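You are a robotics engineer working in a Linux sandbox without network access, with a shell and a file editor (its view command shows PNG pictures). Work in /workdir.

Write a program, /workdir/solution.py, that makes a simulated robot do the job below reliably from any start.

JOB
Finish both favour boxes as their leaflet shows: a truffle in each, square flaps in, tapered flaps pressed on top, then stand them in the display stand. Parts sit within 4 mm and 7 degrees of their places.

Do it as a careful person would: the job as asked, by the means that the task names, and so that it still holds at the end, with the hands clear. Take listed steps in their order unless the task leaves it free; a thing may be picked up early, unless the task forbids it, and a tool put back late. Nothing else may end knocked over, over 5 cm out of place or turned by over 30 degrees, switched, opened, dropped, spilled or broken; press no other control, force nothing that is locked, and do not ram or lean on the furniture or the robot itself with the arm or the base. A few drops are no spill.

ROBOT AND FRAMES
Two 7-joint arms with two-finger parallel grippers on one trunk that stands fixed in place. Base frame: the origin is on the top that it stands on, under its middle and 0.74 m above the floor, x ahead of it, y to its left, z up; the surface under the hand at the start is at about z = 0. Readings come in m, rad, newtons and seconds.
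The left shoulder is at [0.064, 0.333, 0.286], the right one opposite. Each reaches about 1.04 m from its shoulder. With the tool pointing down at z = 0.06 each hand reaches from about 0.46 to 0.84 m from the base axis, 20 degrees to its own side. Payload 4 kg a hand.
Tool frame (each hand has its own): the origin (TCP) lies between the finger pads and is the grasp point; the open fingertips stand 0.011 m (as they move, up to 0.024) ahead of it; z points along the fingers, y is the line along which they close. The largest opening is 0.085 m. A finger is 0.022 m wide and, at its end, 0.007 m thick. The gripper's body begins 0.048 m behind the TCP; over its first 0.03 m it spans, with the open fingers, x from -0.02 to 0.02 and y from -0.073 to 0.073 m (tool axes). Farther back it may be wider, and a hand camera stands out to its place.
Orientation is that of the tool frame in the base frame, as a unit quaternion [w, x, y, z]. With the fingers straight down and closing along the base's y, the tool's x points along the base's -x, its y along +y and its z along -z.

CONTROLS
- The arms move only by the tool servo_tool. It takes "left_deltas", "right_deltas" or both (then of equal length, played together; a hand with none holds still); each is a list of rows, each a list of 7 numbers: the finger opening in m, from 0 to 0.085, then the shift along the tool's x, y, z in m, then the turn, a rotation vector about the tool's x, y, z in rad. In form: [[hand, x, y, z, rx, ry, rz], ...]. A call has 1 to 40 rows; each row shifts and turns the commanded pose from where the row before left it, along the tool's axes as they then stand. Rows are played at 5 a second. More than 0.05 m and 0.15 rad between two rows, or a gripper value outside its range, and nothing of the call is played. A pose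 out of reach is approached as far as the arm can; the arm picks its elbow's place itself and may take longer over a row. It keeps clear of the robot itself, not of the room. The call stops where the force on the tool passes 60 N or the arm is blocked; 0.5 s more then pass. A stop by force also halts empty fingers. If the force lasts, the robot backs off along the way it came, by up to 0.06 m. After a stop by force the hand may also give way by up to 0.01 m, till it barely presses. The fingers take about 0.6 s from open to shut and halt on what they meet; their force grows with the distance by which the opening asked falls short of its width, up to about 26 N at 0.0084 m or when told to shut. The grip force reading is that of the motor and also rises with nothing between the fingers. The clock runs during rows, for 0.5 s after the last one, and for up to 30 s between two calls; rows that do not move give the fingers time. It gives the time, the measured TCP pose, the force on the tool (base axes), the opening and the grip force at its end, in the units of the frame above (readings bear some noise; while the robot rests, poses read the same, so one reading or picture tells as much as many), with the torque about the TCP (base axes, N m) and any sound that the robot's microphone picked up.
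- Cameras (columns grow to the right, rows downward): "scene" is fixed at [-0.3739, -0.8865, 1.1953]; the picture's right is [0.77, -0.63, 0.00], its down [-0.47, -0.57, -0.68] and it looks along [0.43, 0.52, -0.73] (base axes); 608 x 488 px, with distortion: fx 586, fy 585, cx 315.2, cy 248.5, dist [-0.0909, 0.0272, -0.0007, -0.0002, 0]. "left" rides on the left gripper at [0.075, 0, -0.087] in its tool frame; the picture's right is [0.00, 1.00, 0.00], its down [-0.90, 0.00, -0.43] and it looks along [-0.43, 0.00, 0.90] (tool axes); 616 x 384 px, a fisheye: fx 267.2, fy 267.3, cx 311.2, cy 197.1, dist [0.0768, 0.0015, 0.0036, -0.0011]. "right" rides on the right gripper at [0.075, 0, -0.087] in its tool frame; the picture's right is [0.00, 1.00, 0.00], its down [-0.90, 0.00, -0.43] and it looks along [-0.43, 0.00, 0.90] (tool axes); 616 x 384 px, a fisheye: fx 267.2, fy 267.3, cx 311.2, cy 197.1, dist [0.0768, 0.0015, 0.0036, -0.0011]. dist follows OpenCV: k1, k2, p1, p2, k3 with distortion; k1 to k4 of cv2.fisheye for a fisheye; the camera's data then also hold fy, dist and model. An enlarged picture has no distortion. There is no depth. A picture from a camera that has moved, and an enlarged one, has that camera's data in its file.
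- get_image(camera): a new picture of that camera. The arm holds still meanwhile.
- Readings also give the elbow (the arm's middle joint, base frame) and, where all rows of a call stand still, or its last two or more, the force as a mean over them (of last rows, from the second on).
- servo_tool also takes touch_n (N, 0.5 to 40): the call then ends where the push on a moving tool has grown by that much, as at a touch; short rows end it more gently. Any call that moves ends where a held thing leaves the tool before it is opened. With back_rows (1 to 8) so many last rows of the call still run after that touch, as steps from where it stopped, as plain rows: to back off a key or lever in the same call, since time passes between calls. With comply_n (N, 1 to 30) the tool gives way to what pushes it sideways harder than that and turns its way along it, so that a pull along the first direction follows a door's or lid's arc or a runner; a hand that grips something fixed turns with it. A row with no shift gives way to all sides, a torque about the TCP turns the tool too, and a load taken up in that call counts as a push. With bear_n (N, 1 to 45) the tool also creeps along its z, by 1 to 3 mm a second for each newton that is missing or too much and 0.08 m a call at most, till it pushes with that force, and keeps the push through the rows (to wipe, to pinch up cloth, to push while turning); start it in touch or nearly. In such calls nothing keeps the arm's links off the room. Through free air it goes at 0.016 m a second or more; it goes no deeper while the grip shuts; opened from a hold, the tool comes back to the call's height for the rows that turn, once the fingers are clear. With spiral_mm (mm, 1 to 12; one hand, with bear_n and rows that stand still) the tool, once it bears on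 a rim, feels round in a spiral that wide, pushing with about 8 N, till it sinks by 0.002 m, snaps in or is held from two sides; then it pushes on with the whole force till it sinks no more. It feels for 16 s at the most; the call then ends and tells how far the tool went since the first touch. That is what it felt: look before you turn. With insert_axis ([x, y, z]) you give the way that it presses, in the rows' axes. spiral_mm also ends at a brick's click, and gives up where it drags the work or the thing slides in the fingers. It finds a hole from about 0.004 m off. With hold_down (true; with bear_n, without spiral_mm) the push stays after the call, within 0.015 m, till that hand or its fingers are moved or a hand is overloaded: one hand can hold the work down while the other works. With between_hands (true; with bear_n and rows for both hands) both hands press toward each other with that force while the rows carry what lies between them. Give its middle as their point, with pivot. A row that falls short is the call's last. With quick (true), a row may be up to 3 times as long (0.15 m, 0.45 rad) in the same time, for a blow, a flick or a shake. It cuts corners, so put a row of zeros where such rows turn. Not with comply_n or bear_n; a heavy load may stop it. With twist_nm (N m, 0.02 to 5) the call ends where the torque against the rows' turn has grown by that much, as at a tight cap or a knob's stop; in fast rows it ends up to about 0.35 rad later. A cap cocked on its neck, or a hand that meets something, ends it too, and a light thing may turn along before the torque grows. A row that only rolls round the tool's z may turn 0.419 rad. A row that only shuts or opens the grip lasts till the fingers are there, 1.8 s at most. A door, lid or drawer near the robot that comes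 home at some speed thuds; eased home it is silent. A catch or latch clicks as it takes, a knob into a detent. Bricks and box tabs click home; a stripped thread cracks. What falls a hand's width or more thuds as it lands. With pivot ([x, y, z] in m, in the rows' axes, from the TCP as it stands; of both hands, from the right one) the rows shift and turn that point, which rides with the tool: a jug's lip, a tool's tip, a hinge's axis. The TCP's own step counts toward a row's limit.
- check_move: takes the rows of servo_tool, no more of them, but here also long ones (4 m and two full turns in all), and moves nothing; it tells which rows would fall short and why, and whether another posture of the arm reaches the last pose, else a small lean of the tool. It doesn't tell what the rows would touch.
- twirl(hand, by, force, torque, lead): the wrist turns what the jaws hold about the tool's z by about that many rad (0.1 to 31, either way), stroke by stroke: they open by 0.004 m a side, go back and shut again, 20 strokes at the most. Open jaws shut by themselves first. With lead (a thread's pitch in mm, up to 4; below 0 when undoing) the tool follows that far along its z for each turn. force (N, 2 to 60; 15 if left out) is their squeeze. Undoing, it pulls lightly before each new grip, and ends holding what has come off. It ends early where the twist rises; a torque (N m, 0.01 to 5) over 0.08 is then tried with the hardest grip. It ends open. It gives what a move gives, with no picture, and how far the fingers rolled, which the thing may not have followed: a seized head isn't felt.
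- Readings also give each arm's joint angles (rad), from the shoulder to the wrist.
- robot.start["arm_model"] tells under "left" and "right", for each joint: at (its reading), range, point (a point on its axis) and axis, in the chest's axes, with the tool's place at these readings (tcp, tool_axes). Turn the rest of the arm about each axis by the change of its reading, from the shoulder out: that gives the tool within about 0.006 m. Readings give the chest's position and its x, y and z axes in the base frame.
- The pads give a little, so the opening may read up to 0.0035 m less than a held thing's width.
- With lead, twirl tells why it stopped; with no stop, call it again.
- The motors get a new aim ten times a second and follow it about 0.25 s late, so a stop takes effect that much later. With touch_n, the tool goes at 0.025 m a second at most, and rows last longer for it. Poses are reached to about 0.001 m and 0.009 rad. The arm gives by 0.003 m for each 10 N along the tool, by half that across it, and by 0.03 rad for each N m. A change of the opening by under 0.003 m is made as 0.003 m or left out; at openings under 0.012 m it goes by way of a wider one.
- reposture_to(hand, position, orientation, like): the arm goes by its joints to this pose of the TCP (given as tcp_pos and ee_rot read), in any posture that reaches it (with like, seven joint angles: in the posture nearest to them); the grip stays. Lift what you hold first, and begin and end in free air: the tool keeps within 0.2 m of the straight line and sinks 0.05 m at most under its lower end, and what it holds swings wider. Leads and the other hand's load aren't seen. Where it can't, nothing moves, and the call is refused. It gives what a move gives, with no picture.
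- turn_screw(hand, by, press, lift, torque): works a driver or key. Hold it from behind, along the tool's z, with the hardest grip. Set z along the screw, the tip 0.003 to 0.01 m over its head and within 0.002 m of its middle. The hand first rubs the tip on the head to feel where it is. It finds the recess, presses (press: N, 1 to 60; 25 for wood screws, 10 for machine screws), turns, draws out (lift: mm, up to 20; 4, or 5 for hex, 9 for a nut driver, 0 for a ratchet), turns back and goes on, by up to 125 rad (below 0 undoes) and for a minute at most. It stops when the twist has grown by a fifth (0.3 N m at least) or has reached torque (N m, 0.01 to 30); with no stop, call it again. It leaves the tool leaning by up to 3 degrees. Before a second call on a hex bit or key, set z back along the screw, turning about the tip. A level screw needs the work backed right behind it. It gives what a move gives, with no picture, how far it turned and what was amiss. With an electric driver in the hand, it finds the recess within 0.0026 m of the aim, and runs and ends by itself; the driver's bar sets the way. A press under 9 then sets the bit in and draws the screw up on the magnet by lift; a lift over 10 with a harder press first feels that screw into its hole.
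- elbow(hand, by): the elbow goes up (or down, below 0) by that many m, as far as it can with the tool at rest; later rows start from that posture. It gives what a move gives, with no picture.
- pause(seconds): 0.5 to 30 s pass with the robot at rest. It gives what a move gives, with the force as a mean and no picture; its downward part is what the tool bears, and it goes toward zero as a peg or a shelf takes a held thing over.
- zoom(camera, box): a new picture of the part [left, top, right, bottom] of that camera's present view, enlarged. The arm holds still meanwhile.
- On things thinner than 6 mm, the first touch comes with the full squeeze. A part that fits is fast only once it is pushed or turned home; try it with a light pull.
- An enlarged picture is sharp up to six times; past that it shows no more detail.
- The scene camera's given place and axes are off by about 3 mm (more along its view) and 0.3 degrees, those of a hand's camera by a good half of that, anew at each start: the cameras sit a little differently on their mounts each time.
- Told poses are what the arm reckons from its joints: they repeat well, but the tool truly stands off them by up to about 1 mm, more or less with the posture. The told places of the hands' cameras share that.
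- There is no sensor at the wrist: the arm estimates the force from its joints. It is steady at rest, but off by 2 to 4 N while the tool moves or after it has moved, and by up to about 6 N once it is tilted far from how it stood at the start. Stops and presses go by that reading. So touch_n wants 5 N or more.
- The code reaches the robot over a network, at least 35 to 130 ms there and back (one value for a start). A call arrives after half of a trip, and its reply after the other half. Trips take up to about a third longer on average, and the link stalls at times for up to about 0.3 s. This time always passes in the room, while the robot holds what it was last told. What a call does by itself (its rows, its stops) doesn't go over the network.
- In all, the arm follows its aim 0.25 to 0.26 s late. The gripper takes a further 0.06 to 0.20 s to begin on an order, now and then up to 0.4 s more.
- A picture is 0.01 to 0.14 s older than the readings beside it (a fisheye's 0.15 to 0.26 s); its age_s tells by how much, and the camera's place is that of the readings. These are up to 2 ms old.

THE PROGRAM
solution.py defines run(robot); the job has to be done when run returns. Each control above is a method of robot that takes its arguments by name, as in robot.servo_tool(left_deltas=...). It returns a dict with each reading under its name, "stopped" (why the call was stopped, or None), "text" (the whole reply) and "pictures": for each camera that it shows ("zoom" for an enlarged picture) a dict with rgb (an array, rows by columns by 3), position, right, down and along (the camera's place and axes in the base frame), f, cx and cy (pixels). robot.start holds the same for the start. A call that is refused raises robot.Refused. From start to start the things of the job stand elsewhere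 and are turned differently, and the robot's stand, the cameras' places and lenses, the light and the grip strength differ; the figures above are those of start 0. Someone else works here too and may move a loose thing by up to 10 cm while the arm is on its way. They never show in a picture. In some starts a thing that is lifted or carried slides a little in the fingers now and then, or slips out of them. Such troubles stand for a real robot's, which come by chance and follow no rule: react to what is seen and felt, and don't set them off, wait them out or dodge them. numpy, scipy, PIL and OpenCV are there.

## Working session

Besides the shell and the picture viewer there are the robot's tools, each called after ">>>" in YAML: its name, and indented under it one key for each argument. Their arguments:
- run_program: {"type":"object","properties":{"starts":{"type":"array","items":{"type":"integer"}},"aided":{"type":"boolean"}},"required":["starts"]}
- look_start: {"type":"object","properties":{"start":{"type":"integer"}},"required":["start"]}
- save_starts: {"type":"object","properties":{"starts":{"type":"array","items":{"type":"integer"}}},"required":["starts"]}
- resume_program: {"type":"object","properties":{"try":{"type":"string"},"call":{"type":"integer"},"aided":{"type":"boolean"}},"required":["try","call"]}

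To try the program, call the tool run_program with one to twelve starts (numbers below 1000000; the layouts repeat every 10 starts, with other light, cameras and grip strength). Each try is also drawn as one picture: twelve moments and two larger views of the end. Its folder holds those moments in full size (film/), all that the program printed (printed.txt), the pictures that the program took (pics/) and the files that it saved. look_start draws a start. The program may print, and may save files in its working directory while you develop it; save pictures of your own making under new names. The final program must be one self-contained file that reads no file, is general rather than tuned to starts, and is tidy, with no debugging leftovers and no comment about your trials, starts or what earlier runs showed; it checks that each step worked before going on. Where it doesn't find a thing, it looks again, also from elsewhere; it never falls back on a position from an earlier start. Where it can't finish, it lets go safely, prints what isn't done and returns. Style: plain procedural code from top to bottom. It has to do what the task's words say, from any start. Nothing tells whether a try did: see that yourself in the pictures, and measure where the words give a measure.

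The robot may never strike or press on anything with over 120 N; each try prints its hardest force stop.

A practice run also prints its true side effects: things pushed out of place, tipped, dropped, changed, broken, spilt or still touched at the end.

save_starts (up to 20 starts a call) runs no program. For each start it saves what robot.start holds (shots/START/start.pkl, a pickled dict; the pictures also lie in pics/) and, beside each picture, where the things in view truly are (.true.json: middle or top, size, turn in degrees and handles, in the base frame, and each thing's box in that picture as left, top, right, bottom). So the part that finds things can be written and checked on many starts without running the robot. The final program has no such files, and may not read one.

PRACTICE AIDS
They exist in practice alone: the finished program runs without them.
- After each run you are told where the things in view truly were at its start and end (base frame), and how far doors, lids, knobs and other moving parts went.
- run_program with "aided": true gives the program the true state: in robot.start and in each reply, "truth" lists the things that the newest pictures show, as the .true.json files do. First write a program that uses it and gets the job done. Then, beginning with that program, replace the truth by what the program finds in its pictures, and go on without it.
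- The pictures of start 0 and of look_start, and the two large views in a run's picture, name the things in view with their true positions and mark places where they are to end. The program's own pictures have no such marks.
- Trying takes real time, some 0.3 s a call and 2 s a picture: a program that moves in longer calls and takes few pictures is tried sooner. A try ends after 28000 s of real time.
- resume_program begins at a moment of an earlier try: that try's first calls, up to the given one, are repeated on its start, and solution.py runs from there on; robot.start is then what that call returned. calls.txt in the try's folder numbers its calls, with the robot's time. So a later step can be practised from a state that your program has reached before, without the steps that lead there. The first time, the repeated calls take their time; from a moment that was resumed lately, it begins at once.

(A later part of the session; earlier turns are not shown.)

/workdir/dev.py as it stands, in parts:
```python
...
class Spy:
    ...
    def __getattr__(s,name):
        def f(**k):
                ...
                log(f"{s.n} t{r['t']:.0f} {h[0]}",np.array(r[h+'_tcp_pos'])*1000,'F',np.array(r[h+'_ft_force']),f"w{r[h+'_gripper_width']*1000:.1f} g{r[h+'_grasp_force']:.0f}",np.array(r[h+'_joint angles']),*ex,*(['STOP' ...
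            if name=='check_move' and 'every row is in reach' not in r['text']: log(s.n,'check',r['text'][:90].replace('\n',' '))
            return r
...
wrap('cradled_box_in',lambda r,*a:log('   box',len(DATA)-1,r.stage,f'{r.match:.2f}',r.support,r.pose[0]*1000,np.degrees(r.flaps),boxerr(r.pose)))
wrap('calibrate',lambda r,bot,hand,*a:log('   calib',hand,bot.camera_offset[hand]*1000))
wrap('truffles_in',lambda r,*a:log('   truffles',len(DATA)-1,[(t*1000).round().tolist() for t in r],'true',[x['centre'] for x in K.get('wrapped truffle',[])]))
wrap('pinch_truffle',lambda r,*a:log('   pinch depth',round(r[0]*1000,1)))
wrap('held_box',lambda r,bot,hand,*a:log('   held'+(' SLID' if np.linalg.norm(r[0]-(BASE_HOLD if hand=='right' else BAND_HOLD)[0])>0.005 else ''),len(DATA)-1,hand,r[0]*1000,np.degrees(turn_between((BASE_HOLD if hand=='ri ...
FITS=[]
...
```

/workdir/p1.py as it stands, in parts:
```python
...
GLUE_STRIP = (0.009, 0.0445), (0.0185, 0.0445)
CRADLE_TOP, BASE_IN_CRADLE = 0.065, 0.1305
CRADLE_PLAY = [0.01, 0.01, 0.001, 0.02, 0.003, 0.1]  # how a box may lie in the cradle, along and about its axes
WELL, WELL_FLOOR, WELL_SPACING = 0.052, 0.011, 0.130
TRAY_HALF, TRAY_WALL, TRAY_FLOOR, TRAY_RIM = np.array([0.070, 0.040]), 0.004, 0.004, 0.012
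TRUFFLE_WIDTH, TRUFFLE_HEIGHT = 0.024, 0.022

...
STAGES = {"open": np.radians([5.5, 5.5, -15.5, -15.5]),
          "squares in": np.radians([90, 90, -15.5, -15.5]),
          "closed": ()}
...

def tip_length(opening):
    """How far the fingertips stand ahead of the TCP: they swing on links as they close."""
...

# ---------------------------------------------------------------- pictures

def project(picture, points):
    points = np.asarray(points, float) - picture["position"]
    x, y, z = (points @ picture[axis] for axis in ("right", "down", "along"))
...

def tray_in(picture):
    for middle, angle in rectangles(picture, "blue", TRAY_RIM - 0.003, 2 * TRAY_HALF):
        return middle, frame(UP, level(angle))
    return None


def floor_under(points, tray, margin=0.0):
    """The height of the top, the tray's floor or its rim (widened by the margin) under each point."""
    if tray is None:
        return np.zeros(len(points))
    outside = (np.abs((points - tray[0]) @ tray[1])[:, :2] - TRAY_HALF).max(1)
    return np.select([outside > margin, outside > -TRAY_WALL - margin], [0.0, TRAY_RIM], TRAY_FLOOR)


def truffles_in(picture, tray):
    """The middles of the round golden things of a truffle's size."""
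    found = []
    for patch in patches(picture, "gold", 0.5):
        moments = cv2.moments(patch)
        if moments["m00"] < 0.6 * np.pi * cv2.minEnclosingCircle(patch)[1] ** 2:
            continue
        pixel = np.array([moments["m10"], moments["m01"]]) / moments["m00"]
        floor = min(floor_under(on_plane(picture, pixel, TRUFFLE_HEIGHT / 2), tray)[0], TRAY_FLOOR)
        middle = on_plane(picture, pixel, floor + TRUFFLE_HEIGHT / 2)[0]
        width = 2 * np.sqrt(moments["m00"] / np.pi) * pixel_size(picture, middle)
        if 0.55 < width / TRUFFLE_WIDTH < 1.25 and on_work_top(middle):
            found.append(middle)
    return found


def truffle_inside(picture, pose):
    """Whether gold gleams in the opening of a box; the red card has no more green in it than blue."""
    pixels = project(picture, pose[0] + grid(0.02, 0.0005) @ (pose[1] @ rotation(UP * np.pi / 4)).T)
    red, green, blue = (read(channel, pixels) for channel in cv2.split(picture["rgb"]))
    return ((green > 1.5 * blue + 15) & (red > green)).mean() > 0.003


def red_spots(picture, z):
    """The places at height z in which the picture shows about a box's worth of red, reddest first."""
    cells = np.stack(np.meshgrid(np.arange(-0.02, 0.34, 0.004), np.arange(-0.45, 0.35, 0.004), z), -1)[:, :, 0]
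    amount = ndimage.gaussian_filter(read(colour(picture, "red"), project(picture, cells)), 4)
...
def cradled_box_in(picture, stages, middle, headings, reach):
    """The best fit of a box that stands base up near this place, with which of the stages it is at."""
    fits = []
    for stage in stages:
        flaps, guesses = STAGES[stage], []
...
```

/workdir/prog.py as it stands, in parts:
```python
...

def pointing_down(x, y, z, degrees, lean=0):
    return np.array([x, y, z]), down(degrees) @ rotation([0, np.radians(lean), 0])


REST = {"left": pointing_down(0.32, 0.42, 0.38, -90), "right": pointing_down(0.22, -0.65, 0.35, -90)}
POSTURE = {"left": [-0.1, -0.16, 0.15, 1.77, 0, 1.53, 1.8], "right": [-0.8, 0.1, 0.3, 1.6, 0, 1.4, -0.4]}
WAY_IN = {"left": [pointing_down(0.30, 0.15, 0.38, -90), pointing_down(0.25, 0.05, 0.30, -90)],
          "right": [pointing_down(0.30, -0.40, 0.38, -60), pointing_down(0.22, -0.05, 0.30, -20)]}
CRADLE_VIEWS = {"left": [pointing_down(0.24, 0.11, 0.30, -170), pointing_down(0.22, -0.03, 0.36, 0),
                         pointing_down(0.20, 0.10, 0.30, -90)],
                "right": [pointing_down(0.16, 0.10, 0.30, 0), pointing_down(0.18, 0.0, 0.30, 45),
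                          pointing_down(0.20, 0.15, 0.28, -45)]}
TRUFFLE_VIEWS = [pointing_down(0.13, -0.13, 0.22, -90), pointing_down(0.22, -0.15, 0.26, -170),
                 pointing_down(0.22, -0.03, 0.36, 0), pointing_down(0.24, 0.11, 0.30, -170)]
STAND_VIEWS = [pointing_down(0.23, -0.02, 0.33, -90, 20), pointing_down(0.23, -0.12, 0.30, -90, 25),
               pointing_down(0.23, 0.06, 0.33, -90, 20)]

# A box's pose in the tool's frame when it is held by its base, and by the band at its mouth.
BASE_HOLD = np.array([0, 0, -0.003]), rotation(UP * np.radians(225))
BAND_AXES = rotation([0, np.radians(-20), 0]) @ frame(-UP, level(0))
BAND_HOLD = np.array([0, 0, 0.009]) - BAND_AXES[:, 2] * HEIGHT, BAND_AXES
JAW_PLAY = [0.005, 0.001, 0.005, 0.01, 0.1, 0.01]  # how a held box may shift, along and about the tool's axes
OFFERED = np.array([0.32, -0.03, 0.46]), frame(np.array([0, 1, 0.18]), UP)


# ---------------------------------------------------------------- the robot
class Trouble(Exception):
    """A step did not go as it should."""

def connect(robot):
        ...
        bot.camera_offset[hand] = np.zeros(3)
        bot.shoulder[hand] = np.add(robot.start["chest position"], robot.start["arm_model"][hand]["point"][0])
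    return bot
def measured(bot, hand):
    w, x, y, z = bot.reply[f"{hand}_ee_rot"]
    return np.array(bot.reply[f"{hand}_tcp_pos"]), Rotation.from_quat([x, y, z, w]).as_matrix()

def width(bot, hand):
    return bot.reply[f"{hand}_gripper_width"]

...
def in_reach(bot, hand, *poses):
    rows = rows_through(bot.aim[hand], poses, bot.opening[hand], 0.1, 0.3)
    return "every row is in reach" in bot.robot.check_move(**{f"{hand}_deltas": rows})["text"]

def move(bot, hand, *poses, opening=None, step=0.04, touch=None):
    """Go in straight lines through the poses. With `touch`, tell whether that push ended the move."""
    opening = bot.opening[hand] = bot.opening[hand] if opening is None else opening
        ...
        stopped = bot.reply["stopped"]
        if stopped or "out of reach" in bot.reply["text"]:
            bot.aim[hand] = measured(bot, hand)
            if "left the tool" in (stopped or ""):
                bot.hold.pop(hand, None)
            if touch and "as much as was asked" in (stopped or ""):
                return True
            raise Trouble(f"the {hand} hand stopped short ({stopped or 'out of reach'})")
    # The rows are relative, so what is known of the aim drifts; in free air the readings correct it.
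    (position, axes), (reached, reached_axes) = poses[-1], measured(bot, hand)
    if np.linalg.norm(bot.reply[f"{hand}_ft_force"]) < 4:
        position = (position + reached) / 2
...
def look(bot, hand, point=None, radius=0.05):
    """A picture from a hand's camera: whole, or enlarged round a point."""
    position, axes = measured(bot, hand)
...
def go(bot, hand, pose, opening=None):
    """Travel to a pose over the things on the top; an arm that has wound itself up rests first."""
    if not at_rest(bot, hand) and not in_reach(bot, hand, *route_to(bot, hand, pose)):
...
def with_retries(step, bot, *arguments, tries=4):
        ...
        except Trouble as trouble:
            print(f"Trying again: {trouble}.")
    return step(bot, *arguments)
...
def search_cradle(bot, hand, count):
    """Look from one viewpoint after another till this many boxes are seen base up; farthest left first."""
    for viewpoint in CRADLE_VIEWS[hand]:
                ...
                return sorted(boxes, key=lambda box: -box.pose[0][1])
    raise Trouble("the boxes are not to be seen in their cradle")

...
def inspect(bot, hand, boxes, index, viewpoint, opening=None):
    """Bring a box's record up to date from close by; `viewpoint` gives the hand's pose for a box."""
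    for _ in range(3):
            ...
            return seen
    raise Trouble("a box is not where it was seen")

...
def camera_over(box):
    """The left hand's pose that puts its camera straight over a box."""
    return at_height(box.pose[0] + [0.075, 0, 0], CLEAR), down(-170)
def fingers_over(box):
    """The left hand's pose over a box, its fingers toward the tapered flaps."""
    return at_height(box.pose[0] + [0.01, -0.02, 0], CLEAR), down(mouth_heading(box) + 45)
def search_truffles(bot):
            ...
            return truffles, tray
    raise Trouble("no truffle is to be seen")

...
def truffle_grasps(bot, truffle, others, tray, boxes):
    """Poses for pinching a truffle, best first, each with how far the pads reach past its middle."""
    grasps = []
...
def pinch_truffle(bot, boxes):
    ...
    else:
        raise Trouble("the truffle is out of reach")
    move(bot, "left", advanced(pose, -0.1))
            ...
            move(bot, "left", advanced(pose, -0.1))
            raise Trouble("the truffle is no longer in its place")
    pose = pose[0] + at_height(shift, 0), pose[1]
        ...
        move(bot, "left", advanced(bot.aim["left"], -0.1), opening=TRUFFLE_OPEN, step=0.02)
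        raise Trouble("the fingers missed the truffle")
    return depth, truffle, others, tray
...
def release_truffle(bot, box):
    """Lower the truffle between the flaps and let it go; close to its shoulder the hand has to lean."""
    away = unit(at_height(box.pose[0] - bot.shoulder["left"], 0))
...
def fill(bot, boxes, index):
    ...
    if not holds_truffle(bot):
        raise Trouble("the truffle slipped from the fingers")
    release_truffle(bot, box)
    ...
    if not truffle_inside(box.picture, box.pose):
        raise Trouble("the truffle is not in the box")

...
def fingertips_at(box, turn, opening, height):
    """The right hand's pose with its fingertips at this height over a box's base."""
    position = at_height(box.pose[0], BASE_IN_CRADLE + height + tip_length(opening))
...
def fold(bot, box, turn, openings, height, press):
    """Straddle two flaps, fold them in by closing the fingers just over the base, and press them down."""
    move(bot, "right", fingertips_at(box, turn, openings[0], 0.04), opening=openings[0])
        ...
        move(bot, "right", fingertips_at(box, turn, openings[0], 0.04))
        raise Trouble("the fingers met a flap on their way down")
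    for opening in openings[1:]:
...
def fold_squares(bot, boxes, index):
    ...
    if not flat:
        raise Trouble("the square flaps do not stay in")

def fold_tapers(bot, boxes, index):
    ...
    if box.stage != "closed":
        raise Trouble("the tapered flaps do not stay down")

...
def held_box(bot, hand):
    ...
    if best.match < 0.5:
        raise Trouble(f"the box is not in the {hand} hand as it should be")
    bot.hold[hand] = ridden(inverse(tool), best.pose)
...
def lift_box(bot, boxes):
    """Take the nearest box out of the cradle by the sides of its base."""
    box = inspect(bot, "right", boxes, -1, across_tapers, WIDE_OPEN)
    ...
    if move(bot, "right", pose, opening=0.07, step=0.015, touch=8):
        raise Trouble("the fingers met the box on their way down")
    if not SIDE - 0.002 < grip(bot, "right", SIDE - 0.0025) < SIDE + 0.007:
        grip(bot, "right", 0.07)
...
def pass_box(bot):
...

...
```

```bash
cd /workdir; python3 - <<'E'
def sub(s,a,b):
    assert s.count(a)==1,(s.count(a),a)
    return s.replace(a,b)
s=open('p1.py').read()
s=sub(s,'''CRADLE_TOP, BASE_IN_CRADLE = 0.065, 0.1305
''','''CRADLE_HALF, CRADLE_TOP, BASE_IN_CRADLE = np.array([0.138, 0.030]), 0.065, 0.1305
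''')
s=sub(s,"WELL, WELL_FLOOR, WELL_SPACING = 0.052, 0.011, 0.130","STAND_HALF, STAND_TOP, WELL, WELL_FLOOR = np.array([0.135, 0.055]), 0.021, 0.052, 0.011")
s=sub(s,"TRUFFLE_WIDTH, TRUFFLE_HEIGHT = 0.024, 0.022","TRUFFLE_WIDTH, TRUFFLE_RISE = 0.024, 0.011  # the rise is the height of its middle")
a=s.index('def tray_in'); b=s.index('def red_spots')
s=s[:a]+'''def tray_in(picture):
    for middle, angle in rectangles(picture, "blue", TRAY_RIM - 0.003, 2 * TRAY_HALF):
        return middle, frame(UP, level(angle))
    return None


def beyond(points, pose, half):
    """How far each point lies outside of a level rectangle; below 0 inside it."""
    return (np.abs((points - pose[0]) @ pose[1])[..., :2] - half).max(-1)


def floor_under(points, scene, margin):
    """The height of the top, tray, stand or cradle under each point, with all walls thicker by the margin."""
    stand, cradle = (((first + second) / 2, frame(UP, first - second)) for first, second in
                     ([well[0] for well in scene.wells], [box.pose[0] for box in scene.boxes]))
    wells = [((middle, axes @ rotation(UP * np.pi / 4)), WELL / 2, WELL_FLOOR) for middle, axes in scene.wells]
    blocks = [(cradle, CRADLE_HALF, CRADLE_TOP, []), (stand, STAND_HALF, STAND_TOP, wells)]
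    if scene.tray:
        blocks.append((scene.tray, TRAY_HALF, TRAY_RIM, [(scene.tray, TRAY_HALF - TRAY_WALL, TRAY_FLOOR)]))
    floor = 0.0
    for pose, half, top, hollows in blocks:
        heights = np.where(beyond(points, pose, half) < margin, top, 0.0)
        for pose, half, bottom in hollows:
            heights[beyond(points, pose, half) < -margin] = bottom
        floor = np.maximum(floor, heights)
    return floor


def golden_spots(picture):
    """The middle and width, in pixels, of each round golden patch."""
    for patch in patches(picture, "gold", 0.5):
        moments = cv2.moments(patch)
        if moments["m00"] > 0.6 * np.pi * cv2.minEnclosingCircle(patch)[1] ** 2:
            yield np.array([moments["m10"], moments["m01"]]) / moments["m00"], 2 * np.sqrt(moments["m00"] / np.pi)


def truffles_in(picture, scene):
    """The middles of the loose truffles; each lies as far down its line of sight as there is room for it."""
    ball = grid(TRUFFLE_RISE, 0.001)
    ball = ball[np.linalg.norm(ball, axis=1) < TRUFFLE_RISE]
    ball[:, 2] = -np.sqrt(TRUFFLE_RISE ** 2 - (ball ** 2).sum(1))
    found = []
    for pixel, pixel_width in golden_spots(picture):
        line = on_plane(picture, pixel, TRUFFLE_RISE + np.arange(0.0001, CRADLE_TOP + 0.001, 0.001)[:, None])
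        undersides = line[:, None] + ball
        middle = line[(undersides[..., 2] > floor_under(undersides, scene, -0.0015)).all(1).argmax()]
        boxed = any(np.linalg.norm((middle - box.pose[0])[:2]) < 0.045 for box in scene.boxes)
        if 0.55 < pixel_width * pixel_size(picture, middle) / TRUFFLE_WIDTH < 1.25 and on_work_top(middle) and not boxed:
            found.append(middle)
    return found


def truffle_inside(picture, pose):
    """Whether a truffle shows in a box's opening: it has more green in it than blue, the red card less."""
    pixels = project(picture, pose[0] + grid(0.02, 0.0005) @ (pose[1] @ rotation(UP * np.pi / 4)).T)
    smooth = cv2.GaussianBlur(picture["rgb"].astype(np.float32), (0, 0), 3)
    red, green, blue = (read(channel, pixels) for channel in cv2.split(smooth))
    return ((green > blue + 3) & (red > green)).mean() > 0.025


'''+s[b:]
open('p1.py','w').write(s)
E
cat > p0.py <<'E'


# ---------------------------------------------------------------- poses

WIDE_OPEN, TRUFFLE_OPEN, TRUFFLE_LOOSE, TRUFFLE_SHUT = 0.085, 0.036, 0.031, 0.020
CLEAR, HIGH = 0.205, 0.38  # at these heights a hand passes over the open boxes, and over the leaflet
ACROSS_SQUARES, ACROSS_TAPERS = 135, 45  # the hand's heading from a box's mouth

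# The hand, wrist and camera as balls in the tool's frame: x, y, z and radius.
HAND_BALLS = np.array([[0, 0.045, -0.06, 0.022], [0, -0.045, -0.06, 0.022], [0, 0, -0.11, 0.042],
                       [0, 0, -0.17, 0.046], [0, 0, -0.24, 0.046], [0, 0, -0.31, 0.05],
                       [0.075, 0, -0.095, 0.026], [0.058, 0.025, -0.15, 0.025], [0.058, -0.025, -0.15, 0.025]])

# A change of posture swings the hand wide, so the arms rest far from the shelf on the wall.
REST = {"left": pointing_down(0.26, 0.52, HIGH, -60), "right": pointing_down(0.22, -0.65, 0.35, -90)}
POSTURE = {"left": [-0.7, -0.15, 0.05, 1.77, 0, 1.53, 1.8], "right": [-0.8, 0.1, 0.3, 1.6, 0, 1.4, -0.4]}
WAY_IN = {"left": [pointing_down(0.33, 0.33, HIGH, -80), pointing_down(0.30, 0.15, HIGH, -90),
                   pointing_down(0.25, 0.05, 0.30, -90)],
          "right": [pointing_down(0.30, -0.40, HIGH, -60), pointing_down(0.22, -0.05, 0.30, -20)]}
CRADLE_VIEWS = {"left": [pointing_down(0.24, 0.11, 0.30, -170), pointing_down(0.22, -0.03, 0.36, 0),
                         pointing_down(0.20, 0.10, 0.30, -90)],
                "right": [pointing_down(0.16, 0.10, 0.30, 0), pointing_down(0.18, 0.0, 0.30, 45),
                          pointing_down(0.20, 0.15, 0.28, -45)]}
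TRUFFLE_VIEWS = [pointing_down(0.13, -0.13, 0.22, -90), pointing_down(0.22, -0.20, 0.26, -90, 20),
                 pointing_down(0.22, -0.15, 0.26, -170), pointing_down(0.26, 0.11, 0.30, -170),
                 pointing_down(0.13, 0.12, 0.28, -170), pointing_down(0.22, -0.03, 0.36, 0)]
STAND_VIEWS = [pointing_down(0.23, -0.02, 0.33, -90, 20), pointing_down(0.23, -0.12, 0.30, -90, 25),
               pointing_down(0.23, 0.06, 0.33, -90, 20)]

# A box's pose in the tool's frame when it is held by its base, and by the band at its mouth.
BASE_HOLD = np.array([0, 0, -0.003]), rotation(UP * np.radians(225))
BAND_AXES = rotation([0, np.radians(-20), 0]) @ frame(-UP, level(0))
BAND_HOLD = np.array([0, 0, 0.009]) - BAND_AXES[:, 2] * HEIGHT, BAND_AXES
JAW_PLAY = [0.005, 0.001, 0.005, 0.01, 0.1, 0.01]  # how a held box may shift, along and about the tool's axes
OFFERED = np.array([0.32, -0.03, 0.46]), frame(np.array([0, 1, 0.18]), UP)  # a box's pose as it changes hands
E
python3 - <<'E'
def sub(s,a,b):
    assert s.count(a)==1,(s.count(a),a)
    return s.replace(a,b)
s=open('/workdir/p1.py').read()
s=sub(s,'''def tip_length(opening):''','''def pointing_down(x, y, z, degrees, lean=0):
    """A tool pose; a pose is a position and axes. The lean turns the fingers toward the camera's side."""
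    return np.array([x, y, z]), down(degrees) @ rotation([0, np.radians(lean), 0])


def advanced(pose, distance):
    """The pose, shifted along its own z."""
    return pose[0] + pose[1][:, 2] * distance, pose[1]


def raised(pose, z):
    """The pose, lifted to at least this height."""
    return at_height(pose[0], max(z, pose[0][2])), pose[1]


def ridden(pose, local):
    """Where a pose that is given in another one's frame lies."""
    return pose[0] + pose[1] @ local[0], pose[1] @ local[1]


def inverse(pose):
    return -pose[0] @ pose[1], pose[1].T


def tip_length(opening):''')
open('/workdir/p1.py','w').write(s)
E
cat > p2.py <<'E'


# ---------------------------------------------------------------- the robot

class Trouble(Exception):
    """A step did not go as it should."""


def connect(robot):
    """What the program keeps track of about the robot, for each hand.

    `aim` is the commanded pose. `load` tells of a held thing: where it can be
    set down safely and, for a box, its pose in the tool's frame.
    """
    bot = SimpleNamespace(robot=robot, reply=robot.start, clicks=0,
                          aim={}, opening={}, load={}, camera={}, camera_offset={}, shoulder={})
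    for hand in ("left", "right"):
        position, axes = bot.aim[hand] = measured(bot, hand)
        picture = robot.start["pictures"][hand]
        bot.opening[hand] = min(width(bot, hand), WIDE_OPEN)
        bot.camera[hand] = {**picture, "position": (picture["position"] - position) @ axes,
                            **{axis: picture[axis] @ axes for axis in ("right", "down", "along")}}
        bot.camera_offset[hand] = np.zeros(3)
        bot.shoulder[hand] = np.add(robot.start["chest position"], robot.start["arm_model"][hand]["point"][0])
    return bot


def measured(bot, hand):
    w, x, y, z = bot.reply[f"{hand}_ee_rot"]
    return np.array(bot.reply[f"{hand}_tcp_pos"]), Rotation.from_quat([x, y, z, w]).as_matrix()


def width(bot, hand):
    return bot.reply[f"{hand}_gripper_width"]


def rows_through(start, poses, opening, step=0.04, turn=0.12):
    rows = []
    for (position, axes), (end, end_axes) in zip([start, *poses], poses):
        twist = turn_between(axes, end_axes)
        count = int(max(np.linalg.norm(end - position) / step, np.linalg.norm(twist) / turn)) + 1
        rows += [np.r_[opening, (end - position) @ axes @ rotation(twist * k / count) / count, twist / count].tolist()
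                 for k in range(count)]
    return rows


def in_reach(bot, hand, *poses):
    rows = rows_through(bot.aim[hand], poses, bot.opening[hand], 0.1, 0.3)
    return "every row is in reach" in bot.robot.check_move(**{f"{hand}_deltas": rows})["text"]


def move(bot, hand, *poses, opening=None, step=0.04, touch=None):
    """Go in straight lines through the poses. With `touch`, tell whether that push ended the move."""
    opening = bot.opening[hand] = bot.opening[hand] if opening is None else opening
    rows = rows_through(bot.aim[hand], poses, opening, step) + [[opening] + [0.0] * 6] * 2
    options = {"touch_n": touch} if touch else {}
    for first in range(0, len(rows), 40):
        bot.reply = bot.robot.servo_tool(**{f"{hand}_deltas": rows[first:first + 40]}, **options)
        bot.clicks += bot.reply["text"].count("click")
        stopped = bot.reply["stopped"] or ""
        if stopped or "out of reach" in bot.reply["text"]:
            bot.aim[hand] = measured(bot, hand)
            if "as much as was asked" in stopped:
                return True
            if "left the tool" in stopped:
                bot.load.pop(hand, None)
                raise Trouble(f"what the {hand} hand held slipped out of it")
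            raise Trouble(f"the {hand} hand stopped short ({stopped or 'out of reach'})")
    # The rows are relative, so what is known of the aim drifts; in free air the readings correct it.
    (position, axes), (reached, reached_axes) = poses[-1], measured(bot, hand)
    if np.linalg.norm(bot.reply[f"{hand}_ft_force"]) < 4:
        position = (position + reached) / 2
        axes = axes @ rotation(turn_between(axes, reached_axes) / 4)
    bot.aim[hand] = position, axes
    return False


def grip(bot, hand, opening):
    move(bot, hand, bot.aim[hand], opening=opening)
    return width(bot, hand)


def release(bot, hand):
    grip(bot, hand, bot.load.pop(hand).opening)


def look(bot, hand, point=None, radius=0.05):
    """A picture from a hand's camera: whole, or enlarged round a point."""
    position, axes = measured(bot, hand)
    camera = bot.camera[hand]
    if point is None:
        picture = bot.robot.get_image(camera=hand)["pictures"][hand]
    else:
        point = (point - position) @ axes
        size = np.array(camera["rgb"].shape[1::-1])
        half = np.clip(radius / pixel_size(camera, point), 32, 150)
        middle = np.clip(project(camera, point), half, size - half)
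        box = np.r_[middle - half, middle + half].astype(int).tolist()
        picture = bot.robot.zoom(camera=hand, box=box)["pictures"]["zoom"]
    return {**picture, "position": picture["position"] + axes @ bot.camera_offset[hand],
            "hand": (position, axes, width(bot, hand))}


def at_rest(bot, hand):
    return np.linalg.norm(bot.aim[hand][0] - REST[hand][0]) < 0.01


def rest(bot, hand):
    """Rise, go out of the way, and there put the arm into its working posture."""
    if at_rest(bot, hand):
        return
    position, axes = raised(bot.aim[hand], HIGH)
    move(bot, hand, raised(bot.aim[hand], CLEAR), (np.array([0.25, *position[1:]]), axes))
    if in_reach(bot, hand, WAY_IN[hand][0], REST[hand]):
        move(bot, hand, WAY_IN[hand][0], REST[hand])
    position, axes = REST[hand]
    x, y, z, w = Rotation.from_matrix(axes).as_quat().tolist()
    bot.reply = bot.robot.reposture_to(hand=hand, position=position.tolist(), orientation=[w, x, y, z],
                                       like=POSTURE[hand])
    bot.aim[hand] = measured(bot, hand)
    if not at_rest(bot, hand):
        raise Trouble(f"the {hand} hand did not get to its rest")


def route_to(bot, hand, pose):
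    route = WAY_IN[hand] if at_rest(bot, hand) else [raised(bot.aim[hand], CLEAR)]
    if np.linalg.norm(turn_between(route[-1][1], pose[1])) > 2:
        route = route + [((route[-1][0] + raised(pose, CLEAR)[0]) / 2, WAY_IN[hand][-1][1])]
    return route + [raised(pose, CLEAR), pose]


def go(bot, hand, pose, opening=None):
    """Travel to a pose over the things on the top; an arm that has wound itself up rests first."""
    if not in_reach(bot, hand, *route_to(bot, hand, pose)):
        rest(bot, hand)
    move(bot, hand, *route_to(bot, hand, pose), opening=opening)


def with_retries(step, bot, *arguments, tries=4):
    for _ in range(tries - 1):
        try:
            return step(bot, *arguments)
        except Trouble as trouble:
            print(f"Trying again: {trouble}.")
    return step(bot, *arguments)


def let_go(bot, hand):
    """Set down whatever a hand still holds, and take the hand away."""
    if hand in bot.load:
        pose = bot.load[hand].safe_place
        move(bot, hand, raised(bot.aim[hand], 0.3), raised(pose, 0.3), raised(pose, pose[0][2] + 0.06))
        move(bot, hand, pose, step=0.005, touch=5)
        release(bot, hand)
    rest(bot, hand)


# ---------------------------------------------------------------- finding the boxes and the stand

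def search_cradle(bot, scene, hand, count):
    """Look from one viewpoint after another till this many boxes are seen base up; farthest left first."""
    for viewpoint in CRADLE_VIEWS[hand]:
        go(bot, hand, viewpoint)
        boxes = []
        for spot in red_spots(look(bot, hand), BASE_IN_CRADLE + 0.01)[:count + 2]:
            picture = look(bot, hand, at_height(spot, 0.115), 0.08)
            box = cradled_box_in(picture, scene.stages, spot, range(-180, 0, 10), 0.02)
            if box.match > 0.55 and all(np.linalg.norm(box.pose[0] - other.pose[0]) > SIDE for other in boxes):
                boxes.append(box)
            if len(boxes) == count:
                scene.boxes = sorted(boxes, key=lambda box: -box.pose[0][1])
                return
    raise Trouble("the boxes are not to be seen in their cradle")


def search_stand(bot, scene, count):
    """Find this many empty wells, as poses with x along the stand; farthest left first."""
    for viewpoint in STAND_VIEWS:
        go(bot, "left", viewpoint)
        wells = rectangles(look(bot, "left"), "green", WELL_FLOOR, [WELL, WELL])
        if len(wells) == count:
            wells.sort(key=lambda well: -well[0][1])
            along = heading(wells[1][0] - wells[0][0] if count == 2 else scene.wells[0][1][:, 0])
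            scene.wells = [(middle, frame(UP, level(nearest_turn(angle + 45, along, 90)))) for middle, angle in wells]
            return
    raise Trouble("the stand's wells are not to be seen")


def mouth_heading(box):
    return nearest_turn(heading(box.pose[1][:, 0]), -90, 180)


def inspect(bot, scene, hand, index, viewpoint, opening=None):
    """Bring a box's record up to date from close by; `viewpoint` gives the hand's pose for a box."""
    for _ in range(3):
        box = scene.boxes[index]
        go(bot, hand, viewpoint(box), opening)
        picture = look(bot, hand, box.pose[0], 0.05)
        seen = cradled_box_in(picture, scene.stages, box.pose[0], [mouth_heading(box)], 0.016)
        if seen.match < 0.6:
            search_cradle(bot, scene, hand, len(scene.boxes))
            continue
        seen.picture = picture
        scene.boxes[index] = seen
        if np.linalg.norm(seen.pose[0] - box.pose[0]) < 0.012:
            return seen
    raise Trouble("a box is not where it was seen")


def calibrate(bot, scene, hand, viewpoints):
    """Find how the camera truly sits on the hand, from views of an open box with the hand turned differently."""
    views = [inspect(bot, scene, hand, 1, viewpoint, WIDE_OPEN) for viewpoint in viewpoints]
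    both = fit([view.picture for view in views], "red", box_shape, views[-1].pose, CRADLE_PLAY,
               STAGES["open"], camera_spread=0.003, lowest=CRADLE_TOP)
    if both.match > 0.6 and np.abs(both.offset).max() < 0.006:
        bot.camera_offset[hand] = bot.camera_offset[hand] + both.offset


# ---------------------------------------------------------------- truffles

def camera_over(box):
    """The left hand's pose that puts its camera straight over a box."""
    return at_height(box.pose[0] + [0.075, 0, 0], CLEAR), down(-170)


def fingers_over(box):
    """The left hand's pose over a box, its fingers toward the tapered flaps."""
    return at_height(box.pose[0] + [0.01, -0.02, 0], CLEAR), down(mouth_heading(box) + ACROSS_TAPERS)


def search_truffles(bot, scene):
    for viewpoint in TRUFFLE_VIEWS:
        go(bot, "left", viewpoint, TRUFFLE_OPEN)
        picture = look(bot, "left")
        scene.tray = tray_in(picture) or scene.tray
        truffles = truffles_in(picture, scene)
        if truffles:
            return sorted(truffles, key=lambda place: -place[1])
    raise Trouble("no truffle is to be seen")


def room_for_hand(bot, scene, pose):
    """The least gap between the hand and the top, leaflet, right arm, boxes and cradle."""
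    balls, radii = pose[0] + HAND_BALLS[:, :3] @ pose[1].T, HAND_BALLS[:, 3]
    x, z = balls[:, 0], balls[:, 2]
    posts = [(bot.shoulder["right"], 0.05, 0, 0.2), (bot.shoulder["right"], 0.075, 0.2, 1)]
    for box in scene.boxes:
        posts += [(box.pose[0], 0.05, 0, 0.16), (box.pose[0], 0.085, 0, CRADLE_TOP)]
    gaps = [z - radii, 0.315 + 0.4 * np.minimum(z, 0.4) - x - radii]
    for middle, radius, bottom, top in posts:
        across = np.linalg.norm(balls[:, :2] - middle[:2], axis=1) - radius
        gaps.append((np.hypot(np.maximum(across, 0), np.maximum(z - top, 0)) - radii)[z > bottom])
    return np.concatenate(gaps).min()


def deepest_pinch(scene, truffle, axes):
    """Where the fingertips get farthest round a truffle without meeting anything: cover, tip, swept points."""
    fingers = np.array([[x, side * (TRUFFLE_OPEN / 2 + y), z] for x in np.linspace(-0.011, 0.011, 5)
                        for side in (-1, 1) for y in (-0.006, -0.001, 0.004, 0.008) for z in (0, -0.006, -0.012)])
    shifts = np.array([[aside, 0, depth] for aside in (0, 0.004, -0.004, 0.008, -0.008)
                       for depth in np.arange(0.008, -0.0035, -0.001)])
    points = truffle + (shifts[:, None] + fingers) @ axes.T
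    free = (points[..., 2] - floor_under(points, scene, 0.003)).min(1) > 0.0009
    covers = np.where(free, np.minimum(shifts[:, 2], 0.011 - np.abs(shifts[:, 0])), -np.inf)
    best = np.argmax(covers - np.abs(shifts[:, 0]) / 5)
    return covers[best], truffle + axes @ shifts[best], points[best]


def truffle_grasps(bot, scene, truffle, others):
    """Poses for pinching a truffle, best first, each with how far the pads reach past its middle."""
    grasps = []
    for angle in range(-180, 31, 15):
        for lean in (0, -15, 15, -25, 25, 35, 45):
            axes = pointing_down(*truffle, angle, lean)[1]
            cover, tip, points = deepest_pinch(scene, truffle, axes)
            pose = advanced((tip, axes), -tip_length(TRUFFLE_WIDTH))
            room = min(room_for_hand(bot, scene, advanced(pose, -back)) for back in (0, 0.05, 0.1))
            apart = all(np.linalg.norm((points - other)[:, :2], axis=1).min() > 0.016 for other in others)
            failed = any(np.linalg.norm(pose[0] - position) < 0.02 and np.linalg.norm(turn_between(axes, tried)) < 0.6
                         for position, tried in scene.failed_pinches)
            if np.isfinite(cover) and room > 0.003 and apart:
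                rating = (1000 * min(cover, 0.007) + 300 * min(room - 0.025, 0)
                          - abs(lean) / 12 - abs(angle + 90) / 100 - 10 * failed)
                grasps.append((rating, pose, cover))
    return [grasp[1:] for grasp in sorted(grasps, key=lambda grasp: -grasp[0])]


def pinch_truffle(bot, scene):
    """Close the left fingers on a truffle; gives the grip's depth, the truffle's place and the others'."""
    truffle, *others = search_truffles(bot, scene)
    for pose, depth in truffle_grasps(bot, scene, truffle, others):
        if in_reach(bot, "left", raised(advanced(pose, -0.1), CLEAR), advanced(pose, -0.1), pose):
            break
    else:
        raise Trouble("the truffle is out of reach")
    scene.failed_pinches.append(pose)
    move(bot, "left", raised(advanced(pose, -0.1), CLEAR), advanced(pose, -0.1))
    for back in (0.06, 0.024):
        blocked = move(bot, "left", advanced(pose, -back), step=0.02, touch=8)
        picture = look(bot, "left", truffle, 0.035)
        shifts = [on_plane(picture, pixel, truffle[2])[0] - truffle for pixel, _ in golden_spots(picture)]
        shift = min(shifts, key=np.linalg.norm, default=None)
        if blocked or shift is None or np.linalg.norm(shift) > 0.007:
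            move(bot, "left", advanced(pose, -0.1))
            raise Trouble("the way to the truffle is blocked" if blocked else "the truffle is no longer in its place")
    pose = pose[0] + shift, pose[1]
    if move(bot, "left", advanced(pose, -0.02), pose, step=0.005, touch=6):
        depth -= (pose[0] - bot.aim["left"][0]) @ pose[1][:, 2] + 0.001
        move(bot, "left", advanced(bot.aim["left"], -0.001))
    if depth < -0.004 or grip(bot, "left", TRUFFLE_SHUT) < TRUFFLE_SHUT + 0.0015:
        grip(bot, "left", TRUFFLE_OPEN)
        move(bot, "left", advanced(bot.aim["left"], -0.1), step=0.02)
        raise Trouble("the fingers missed the truffle")
    scene.failed_pinches.pop()
    bot.load["left"] = SimpleNamespace(safe_place=bot.aim["left"], opening=TRUFFLE_LOOSE)
    return depth, truffle, others


def pick_truffle(bot, scene):
    """Lift a truffle. One that a wall keeps the fingers from is first set into the open part of the tray."""
    depth, truffle, others = pinch_truffle(bot, scene)
    if depth < 0.004 and scene.tray:
        middle, axes = scene.tray
        places = [at_height(middle + axes[:, 0] * along, TRAY_FLOOR + TRUFFLE_RISE + 0.002) for along in (-0.03, 0, 0.03)]
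        free = [place for place in places if all(np.linalg.norm(place - other) > 0.045 for other in others)]
        place = min(free or places, key=lambda place: np.linalg.norm(place - truffle - [0, 0.03, 0]))
        start = bot.aim["left"]
        end = start[0] + place - truffle, start[1]
        in_tray = beyond(truffle, scene.tray, TRAY_HALF) < -TRUFFLE_RISE
        height = start[0][2] + (0.002 if in_tray else 0.03)
        if room_for_hand(bot, scene, end) > 0.003 and np.linalg.norm(place - truffle) < 0.2:
            move(bot, "left", raised(start, height), raised(end, height), end, step=0.008)
            release(bot, "left")
            move(bot, "left", advanced(end, -0.1), step=0.02)
            pinch_truffle(bot, scene)
    move(bot, "left", advanced(bot.aim["left"], -0.1), step=0.02)


def drop_truffle(bot, box):
    """Lower the truffle between the flaps and let it go; close to its shoulder the hand has to lean."""
    away = unit(at_height(box.pose[0] - bot.shoulder["left"], 0))
    for lean in (0, 10, 20):
        axes = rotation(np.cross(UP, away) * np.radians(lean)) @ fingers_over(box)[1]
        low = advanced((box.pose[0] + 0.02 * UP, axes), -0.016)
        high = low[0] + 0.04 * UP, axes
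        if in_reach(bot, "left", high, (low[0] - 0.01 * away - 0.005 * UP, axes)):
            break
    move(bot, "left", high)
    move(bot, "left", low, step=0.01)
    release(bot, "left")
    move(bot, "left", high, step=0.02)


def fill(bot, scene, index):
    if "left" not in bot.load:
        box = inspect(bot, scene, "left", index, camera_over, TRUFFLE_OPEN)
        if truffle_inside(box.picture, box.pose):
            return
        pick_truffle(bot, scene)
    box = inspect(bot, scene, "left", index, fingers_over)
    if width(bot, "left") < TRUFFLE_SHUT + 0.0015:
        release(bot, "left")
        raise Trouble("the truffle slipped from the fingers")
    drop_truffle(bot, box)
    box = inspect(bot, scene, "left", index, camera_over, TRUFFLE_OPEN)
    if not truffle_inside(box.picture, box.pose):
        raise Trouble("the truffle is not in the box")


# ---------------------------------------------------------------- flaps

def fingertips_at(box, turn, opening, height):
    """The right hand's pose with its fingertips at this height over a box's base."""
    position = at_height(box.pose[0], BASE_IN_CRADLE + height + tip_length(opening))
    return position, down(mouth_heading(box) + turn)


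def across_squares(box):
    return fingertips_at(box, ACROSS_SQUARES, WIDE_OPEN, 0.06)


def across_tapers(box):
    return fingertips_at(box, ACROSS_TAPERS, WIDE_OPEN, 0.06)


def fold(bot, box, turn, openings, height, press):
    """Straddle two flaps, fold them in by closing the fingers just over the base, and press them down."""
    move(bot, "right", fingertips_at(box, turn, openings[0], 0.04), opening=openings[0])
    if move(bot, "right", fingertips_at(box, turn, openings[0], height), step=0.005, touch=8):
        move(bot, "right", fingertips_at(box, turn, openings[0], 0.04))
        raise Trouble("the fingers met a flap on their way down")
    for opening in openings[1:]:
        move(bot, "right", fingertips_at(box, turn, opening, height), opening=opening)
    move(bot, "right", fingertips_at(box, turn, openings[-1], -press), step=0.002)
    move(bot, "right", fingertips_at(box, turn, openings[-1], 0.04), step=0.01)


def fold_squares(bot, scene, index):
    """Each flap clicks as it catches; the pair is pressed again if it isn't both heard and seen to be in."""
    clicks = bot.clicks
    for press in (0.0015, 0.0025):
        box = inspect(bot, scene, "right", index, across_squares, WIDE_OPEN)
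        fold(bot, box, ACROSS_SQUARES, (0.064, 0.055, 0.045, 0.036), 0.005, press)
        box = inspect(bot, scene, "right", index, across_tapers, WIDE_OPEN)
        flat = box.stage == "squares in" and np.degrees(box.flaps[:2]).min() > 80
        if flat and bot.clicks - clicks >= 2:
            return
    if not flat and bot.clicks - clicks < 2:
        raise Trouble("the square flaps do not stay in")


def fold_tapers(bot, scene, index):
    clicks = bot.clicks
    for press in (0.0015, 0.0025):
        box = inspect(bot, scene, "right", index, across_tapers, WIDE_OPEN)
        fold(bot, box, ACROSS_TAPERS, (0.08, 0.067, 0.053, 0.04, 0.016), 0.0065, press)
        box = inspect(bot, scene, "right", index, across_tapers, WIDE_OPEN)
        if box.stage == "closed" and bot.clicks - clicks >= 2:
            return
    if box.stage != "closed" and bot.clicks - clicks < 2:
        raise Trouble("the tapered flaps do not stay down")


# ---------------------------------------------------------------- from the cradle to the stand

def held_box(bot, hand):
    """Fit the box in a hand anew, since it may have slid; gives its pose in the base frame."""
    tool, load = measured(bot, hand), bot.load[hand]
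    guess = ridden(tool, load.pose)
    along, radius = (0.02, 0.05) if hand == "right" else (0.04, 0.07)
    picture = look(bot, hand, advanced(guess, along)[0], radius)
    fits = [fit([picture], "red", box_shape, (guess[0] + tool[1] @ [x, 0, z], guess[1]), JAW_PLAY, basis=tool[1])
            for x, z in ((0, 0), (0, 0.006), (0, 0.012), (0.006, 0), (-0.006, 0))]
    best = max(fits, key=lambda box: box.support)
    if best.match < 0.5:
        raise Trouble(f"the box is not in the {hand} hand as it should be")
    load.pose = ridden(inverse(tool), best.pose)
    return best.pose


def lift_box(bot, scene):
    """Take the nearest box out of the cradle by the sides of its base."""
    box = inspect(bot, scene, "right", -1, across_tapers, WIDE_OPEN)
    pose = at_height(box.pose[0], BASE_IN_CRADLE - 0.003), across_tapers(box)[1]
    if move(bot, "right", pose, opening=0.07, step=0.015, touch=8):
        raise Trouble("the fingers met the box on their way down")
    if not SIDE - 0.002 < grip(bot, "right", SIDE - 0.0025) < SIDE + 0.007:
        grip(bot, "right", 0.07)
        raise Trouble("the fingers missed the box")
    bot.load["right"] = SimpleNamespace(pose=BASE_HOLD, safe_place=pose, opening=0.08)
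    scene.boxes.pop()
    move(bot, "right", raised(pose, 0.16), step=0.01)
    move(bot, "right", raised(pose, 0.28))
    held_box(bot, "right")
    move(bot, "right", pointing_down(0.27, -0.05, HIGH, -45), ridden(OFFERED, inverse(BASE_HOLD)))


def pass_box(bot, scene):
    """With the left hand, take the box that the right one holds out by the band at its mouth."""
    move(bot, "right", ridden(OFFERED, inverse(BASE_HOLD)))
    route = WAY_IN["left"][:1] if at_rest(bot, "left") else []
    move(bot, "left", *route, advanced(ridden(OFFERED, inverse(BAND_HOLD)), -0.06), opening=0.04)
    box = held_box(bot, "right")
    seen = fit([look(bot, "left", advanced(box, 0.08)[0], 0.08)], "red", box_shape, box,
               [0.002, 0.003, 0.001, 0.02, 0.01, 0.02])
    pose = ridden(seen.pose if seen.match > 0.5 else box, inverse(BAND_HOLD))
    move(bot, "left", advanced(pose, -0.03), opening=0.03)
    move(bot, "left", pose, step=0.015)
    if not 0.0006 < grip(bot, "left", 0.0) < 0.006:
        grip(bot, "left", 0.03)
        move(bot, "left", advanced(pose, -0.06))
        raise Trouble("the left fingers missed the box's band")
    bot.load["left"] = SimpleNamespace(pose=BAND_HOLD, opening=0.03,
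                                       safe_place=ridden(scene.wells[-1], inverse(BAND_HOLD)))
    release(bot, "right")
    move(bot, "right", advanced(bot.aim["right"], -0.06))
    move(bot, "right", WAY_IN["right"][0])


def well_in(picture, well):
    shift, _ = best_shift(picture, "green", well_shape(), well, grid(0.02, 0.002))
    return fit([picture], "green", well_shape, (well[0] + shift, well[1]), [0.005, 0.005, 0, 0, 0, 0.1])


def seat_box(bot, scene):
    """Lower the held box into the farthest of the empty wells, and let it go there."""
    load = bot.load["left"]
    move(bot, "left", STAND_VIEWS[0])
    for back, height in ((0.04, 0.06), (0.025, 0.025)):
        middle, axes = well = scene.wells[-1]
        move(bot, "left", ridden((middle + axes @ [-back, 0, height], axes), inverse(load.pose)))
        held_box(bot, "left")
        seen = well_in(look(bot, "left", middle, 0.06), well)
        if seen.match < 0.3:
            search_stand(bot, scene, len(scene.wells))
            raise Trouble("the well is no longer in its place")
        scene.wells[-1] = seen.pose
    position, axes = ridden(scene.wells[-1], inverse(load.pose))
    move(bot, "left", (position + 0.02 * UP, axes), step=0.015)
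    move(bot, "left", (position - 0.007 * UP, axes), step=0.002, touch=5)
    if bot.aim["left"][0][2] > position[2] + 0.006:
        move(bot, "left", raised(bot.aim["left"], 0.22), step=0.015)
        raise Trouble("the box did not sink into the well")
    release(bot, "left")
    move(bot, "left", raised(bot.aim["left"], 0.2), step=0.015)


def check_seated(bot, well):
    seen = fit([look(bot, "left", well[0] + 0.04 * UP, 0.07)], "red", box_shape, well,
               [0.004, 0.004, 0.002, 0.05, 0.05, 0.1])
    offset = seen.pose[0] - well[0]
    turn = np.degrees(np.linalg.norm(turn_between(well[1], seen.pose[1])))
    if seen.match < 0.5 or np.linalg.norm(offset[:2]) > 0.004 or offset[2] > 0.008 or turn > 5:
        raise Trouble("a box does not stand true in its well")


def display(bot, scene):
    """Take the next box from wherever it has got to into the next well."""
    if not bot.load:
        rest(bot, "left")
        lift_box(bot, scene)
    if "left" not in bot.load:
        pass_box(bot, scene)
    rest(bot, "right")
    seat_box(bot, scene)
    check_seated(bot, scene.wells.pop())


# ---------------------------------------------------------------- the job

def run(robot):
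    bot = connect(robot)
    scene = SimpleNamespace(boxes=[], wells=[], tray=None, failed_pinches=[], stages=["open"])
    undone = ["filling the boxes", "folding the square flaps", "folding the tapered flaps", "standing the boxes"]
    try:
        rest(bot, "right")
        rest(bot, "left")
        with_retries(search_stand, bot, scene, 2)
        with_retries(search_cradle, bot, scene, "left", 2)
        with_retries(calibrate, bot, scene, "left", (fingers_over, camera_over))
        for index in (0, 1):
            with_retries(fill, bot, scene, index, tries=8)
        undone.pop(0)

        rest(bot, "left")
        with_retries(calibrate, bot, scene, "right", (across_tapers, across_squares))
        scene.stages = ["open", "squares in"]
        for index in (1, 0):
            with_retries(fold_squares, bot, scene, index)
        undone.pop(0)

        scene.stages = ["squares in", "closed"]
        for index in (0, 1):
            with_retries(fold_tapers, bot, scene, index)
        undone.pop(0)

        scene.stages = ["closed"]
        while scene.wells:
            with_retries(display, bot, scene)
        print("Both boxes are filled, closed and standing in the stand.")
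    except (Trouble, robot.Refused) as trouble:
        print(f"Stopping: {trouble}. Not done: {', '.join(undone)}.")

    for hand in sorted(bot.aim, key=lambda hand: hand in bot.load):
        try:
            let_go(bot, hand)
        except (Trouble, robot.Refused) as trouble:
            print(f"The {hand} hand stays where it is: {trouble}.")
E
python3 - <<'E'
def sub(s,a,b):
    assert s.count(a)==1,(s.count(a),a)
    return s.replace(a,b)
s=open('/workdir/p1.py').read()
s=sub(s,'''    fits = []
    for stage in stages:''','''    middle, fits = at_height(middle, BASE_IN_CRADLE), []
    for stage in stages:''')
open('/workdir/p1.py','w').write(s)
s=open('/workdir/dev.py').read()
s=sub(s,"wrap('calibrate',lambda r,bot,hand,*a:","wrap('calibrate',lambda r,bot,scene,hand,*a:")
a=s.index("wrap('held_box'"); b=s.index("FITS=[]")
s=s[:a]+'''def heldlog(r,bot,hand):
    h=bot.load[hand].pose; N=BASE_HOLD if hand=='right' else BAND_HOLD
    log('   held'+(' SLID' if np.linalg.norm(h[0]-N[0])>0.005 else ''),len(DATA)-1,hand,(h[0]-N[0])*1000,np.degrees(turn_between(N[1],h[1])),'match',f'{max(FITS[-5:],key=lambda b:b.support).match:.2f}',boxerr(r))
wrap('held_box',heldlog)
'''+s[b:]
open('/workdir/dev.py','w').write(s)
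E
./mk2.sh dev; cat > t9.py <<'E'
from dv import *
from prog import *
import glob,time
np.set_printoptions(precision=1,suppress=True,linewidth=200)
for run in sorted(glob.glob('runs/01[34]_*')):
    for i,d in enumerate(load(run[5:])):
        if d['tag']!='search_truffles': continue
        K=d['K']; p=d['pic']; st=K['display stand'][0]; ax=level(st['yaw'])
        scene=SimpleNamespace(wells=[(np.array(st['centre'])+s*0.065*ax,frame(UP,ax)) for s in(-1,1)],boxes=[SimpleNamespace(pose=(at_height(b['centre'],0.13),None)) for b in K['favour box']],tray=tray_in(p),failed_pinches=[])
        T=truffles_in(p,scene); true=[np.array(t['centre']) for t in K['wrapped truffle'] if t['centre'][2]<0.05]
        err=[min((t-x for x in true),key=np.linalg.norm)*1000 for t in T]
        bad=len(T)!=len(true) or max(np.linalg.norm(e) for e in err)>3.2 or scene.tray is None
        if bad or '37' in run:
            print(run,i,len(T),len(true),err,scene.tray is not None)
        if run.endswith('37') and i==16:
            bot=SimpleNamespace(shoulder={'right':np.array([0.06,-0.33,0.157])}); t0=time.time()
            G=truffle_grasps(bot,scene,T[0],[]); print(time.time()-t0,[(g[0][0]*1000,round(heading(g[0][1][:,0])),g[0][1][:,2],g[1]) for g in G[:3]])
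E
python3 t9.py
```

```text
runs/013_start21 9 2 2 [array([ 1.8, -2.9,  0.1]), array([ 2.3, -2.2,  0.1])] True
runs/013_start21 15 1 1 [array([ 2.4, -2.2,  0.1])] True
runs/013_start21 18 1 1 [array([ 2.3, -2.7,  0.1])] True
runs/013_start23 6 2 2 [array([3.4, 0.6, 0.1]), array([3.3, 2.1, 0.1])] True
runs/013_start23 12 1 1 [array([3.4, 2.2, 0.1])] True
runs/013_start26 6 2 2 [array([3.4, 1. , 0.1]), array([2.7, 1.4, 0.1])] True
runs/013_start26 12 1 1 [array([2.8, 1.5, 0.1])] True
runs/013_start28 6 2 2 [array([ 3.2, -0.8,  0.1]), array([3. , 0.1, 0.1])] True
runs/013_start28 12 1 1 [array([ 3.3, -0.1,  0.1])] True
runs/013_start29 16 0 1 [] True
runs/014_start31 6 2 2 [array([ 1.2, -3.3,  0.1]), array([ 1.5, -2.8,  0.1])] True
runs/014_start31 9 2 2 [array([ 1. , -3.3,  0.1]), array([ 1.7, -2.6,  0.1])] True
runs/014_start37 6 2 2 [array([-0.5, -0.7,  0.1]), array([-0. ,  0.1,  0.1])] True
runs/014_start37 12 1 1 [array([-0.1,  0.6,  0.1])] True
runs/014_start37 16 1 1 [array([-0.1,  0.3, -0.9])] True
0.26740169525146484 [(array([ 134.9, -146.7,   37.2]), -180, array([ 0.,  0., -1.]), np.float64(0.006999999999999999)), (array([ 134.9, -146.7,   37.2]), 0, array([ 0.,  0., -1.]), np.float64(0.006999999999999999)), (array([ 139.2, -146.7,   36.7]), -180, array([-0.3, -0. , -1. ]), np.float64(0.006999999999999999))]
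runs/014_start37 20 1 1 [array([-0.2,  0.1,  0.1])] True
runs/014_start37 24 1 1 [array([-0.1,  0.4, -0.9])] True
runs/014_start37 28 1 1 [array([-0.4,  0.3, -0.9])] True
runs/014_start37 32 1 1 [array([-0.2,  0.3, -0.9])] True
```

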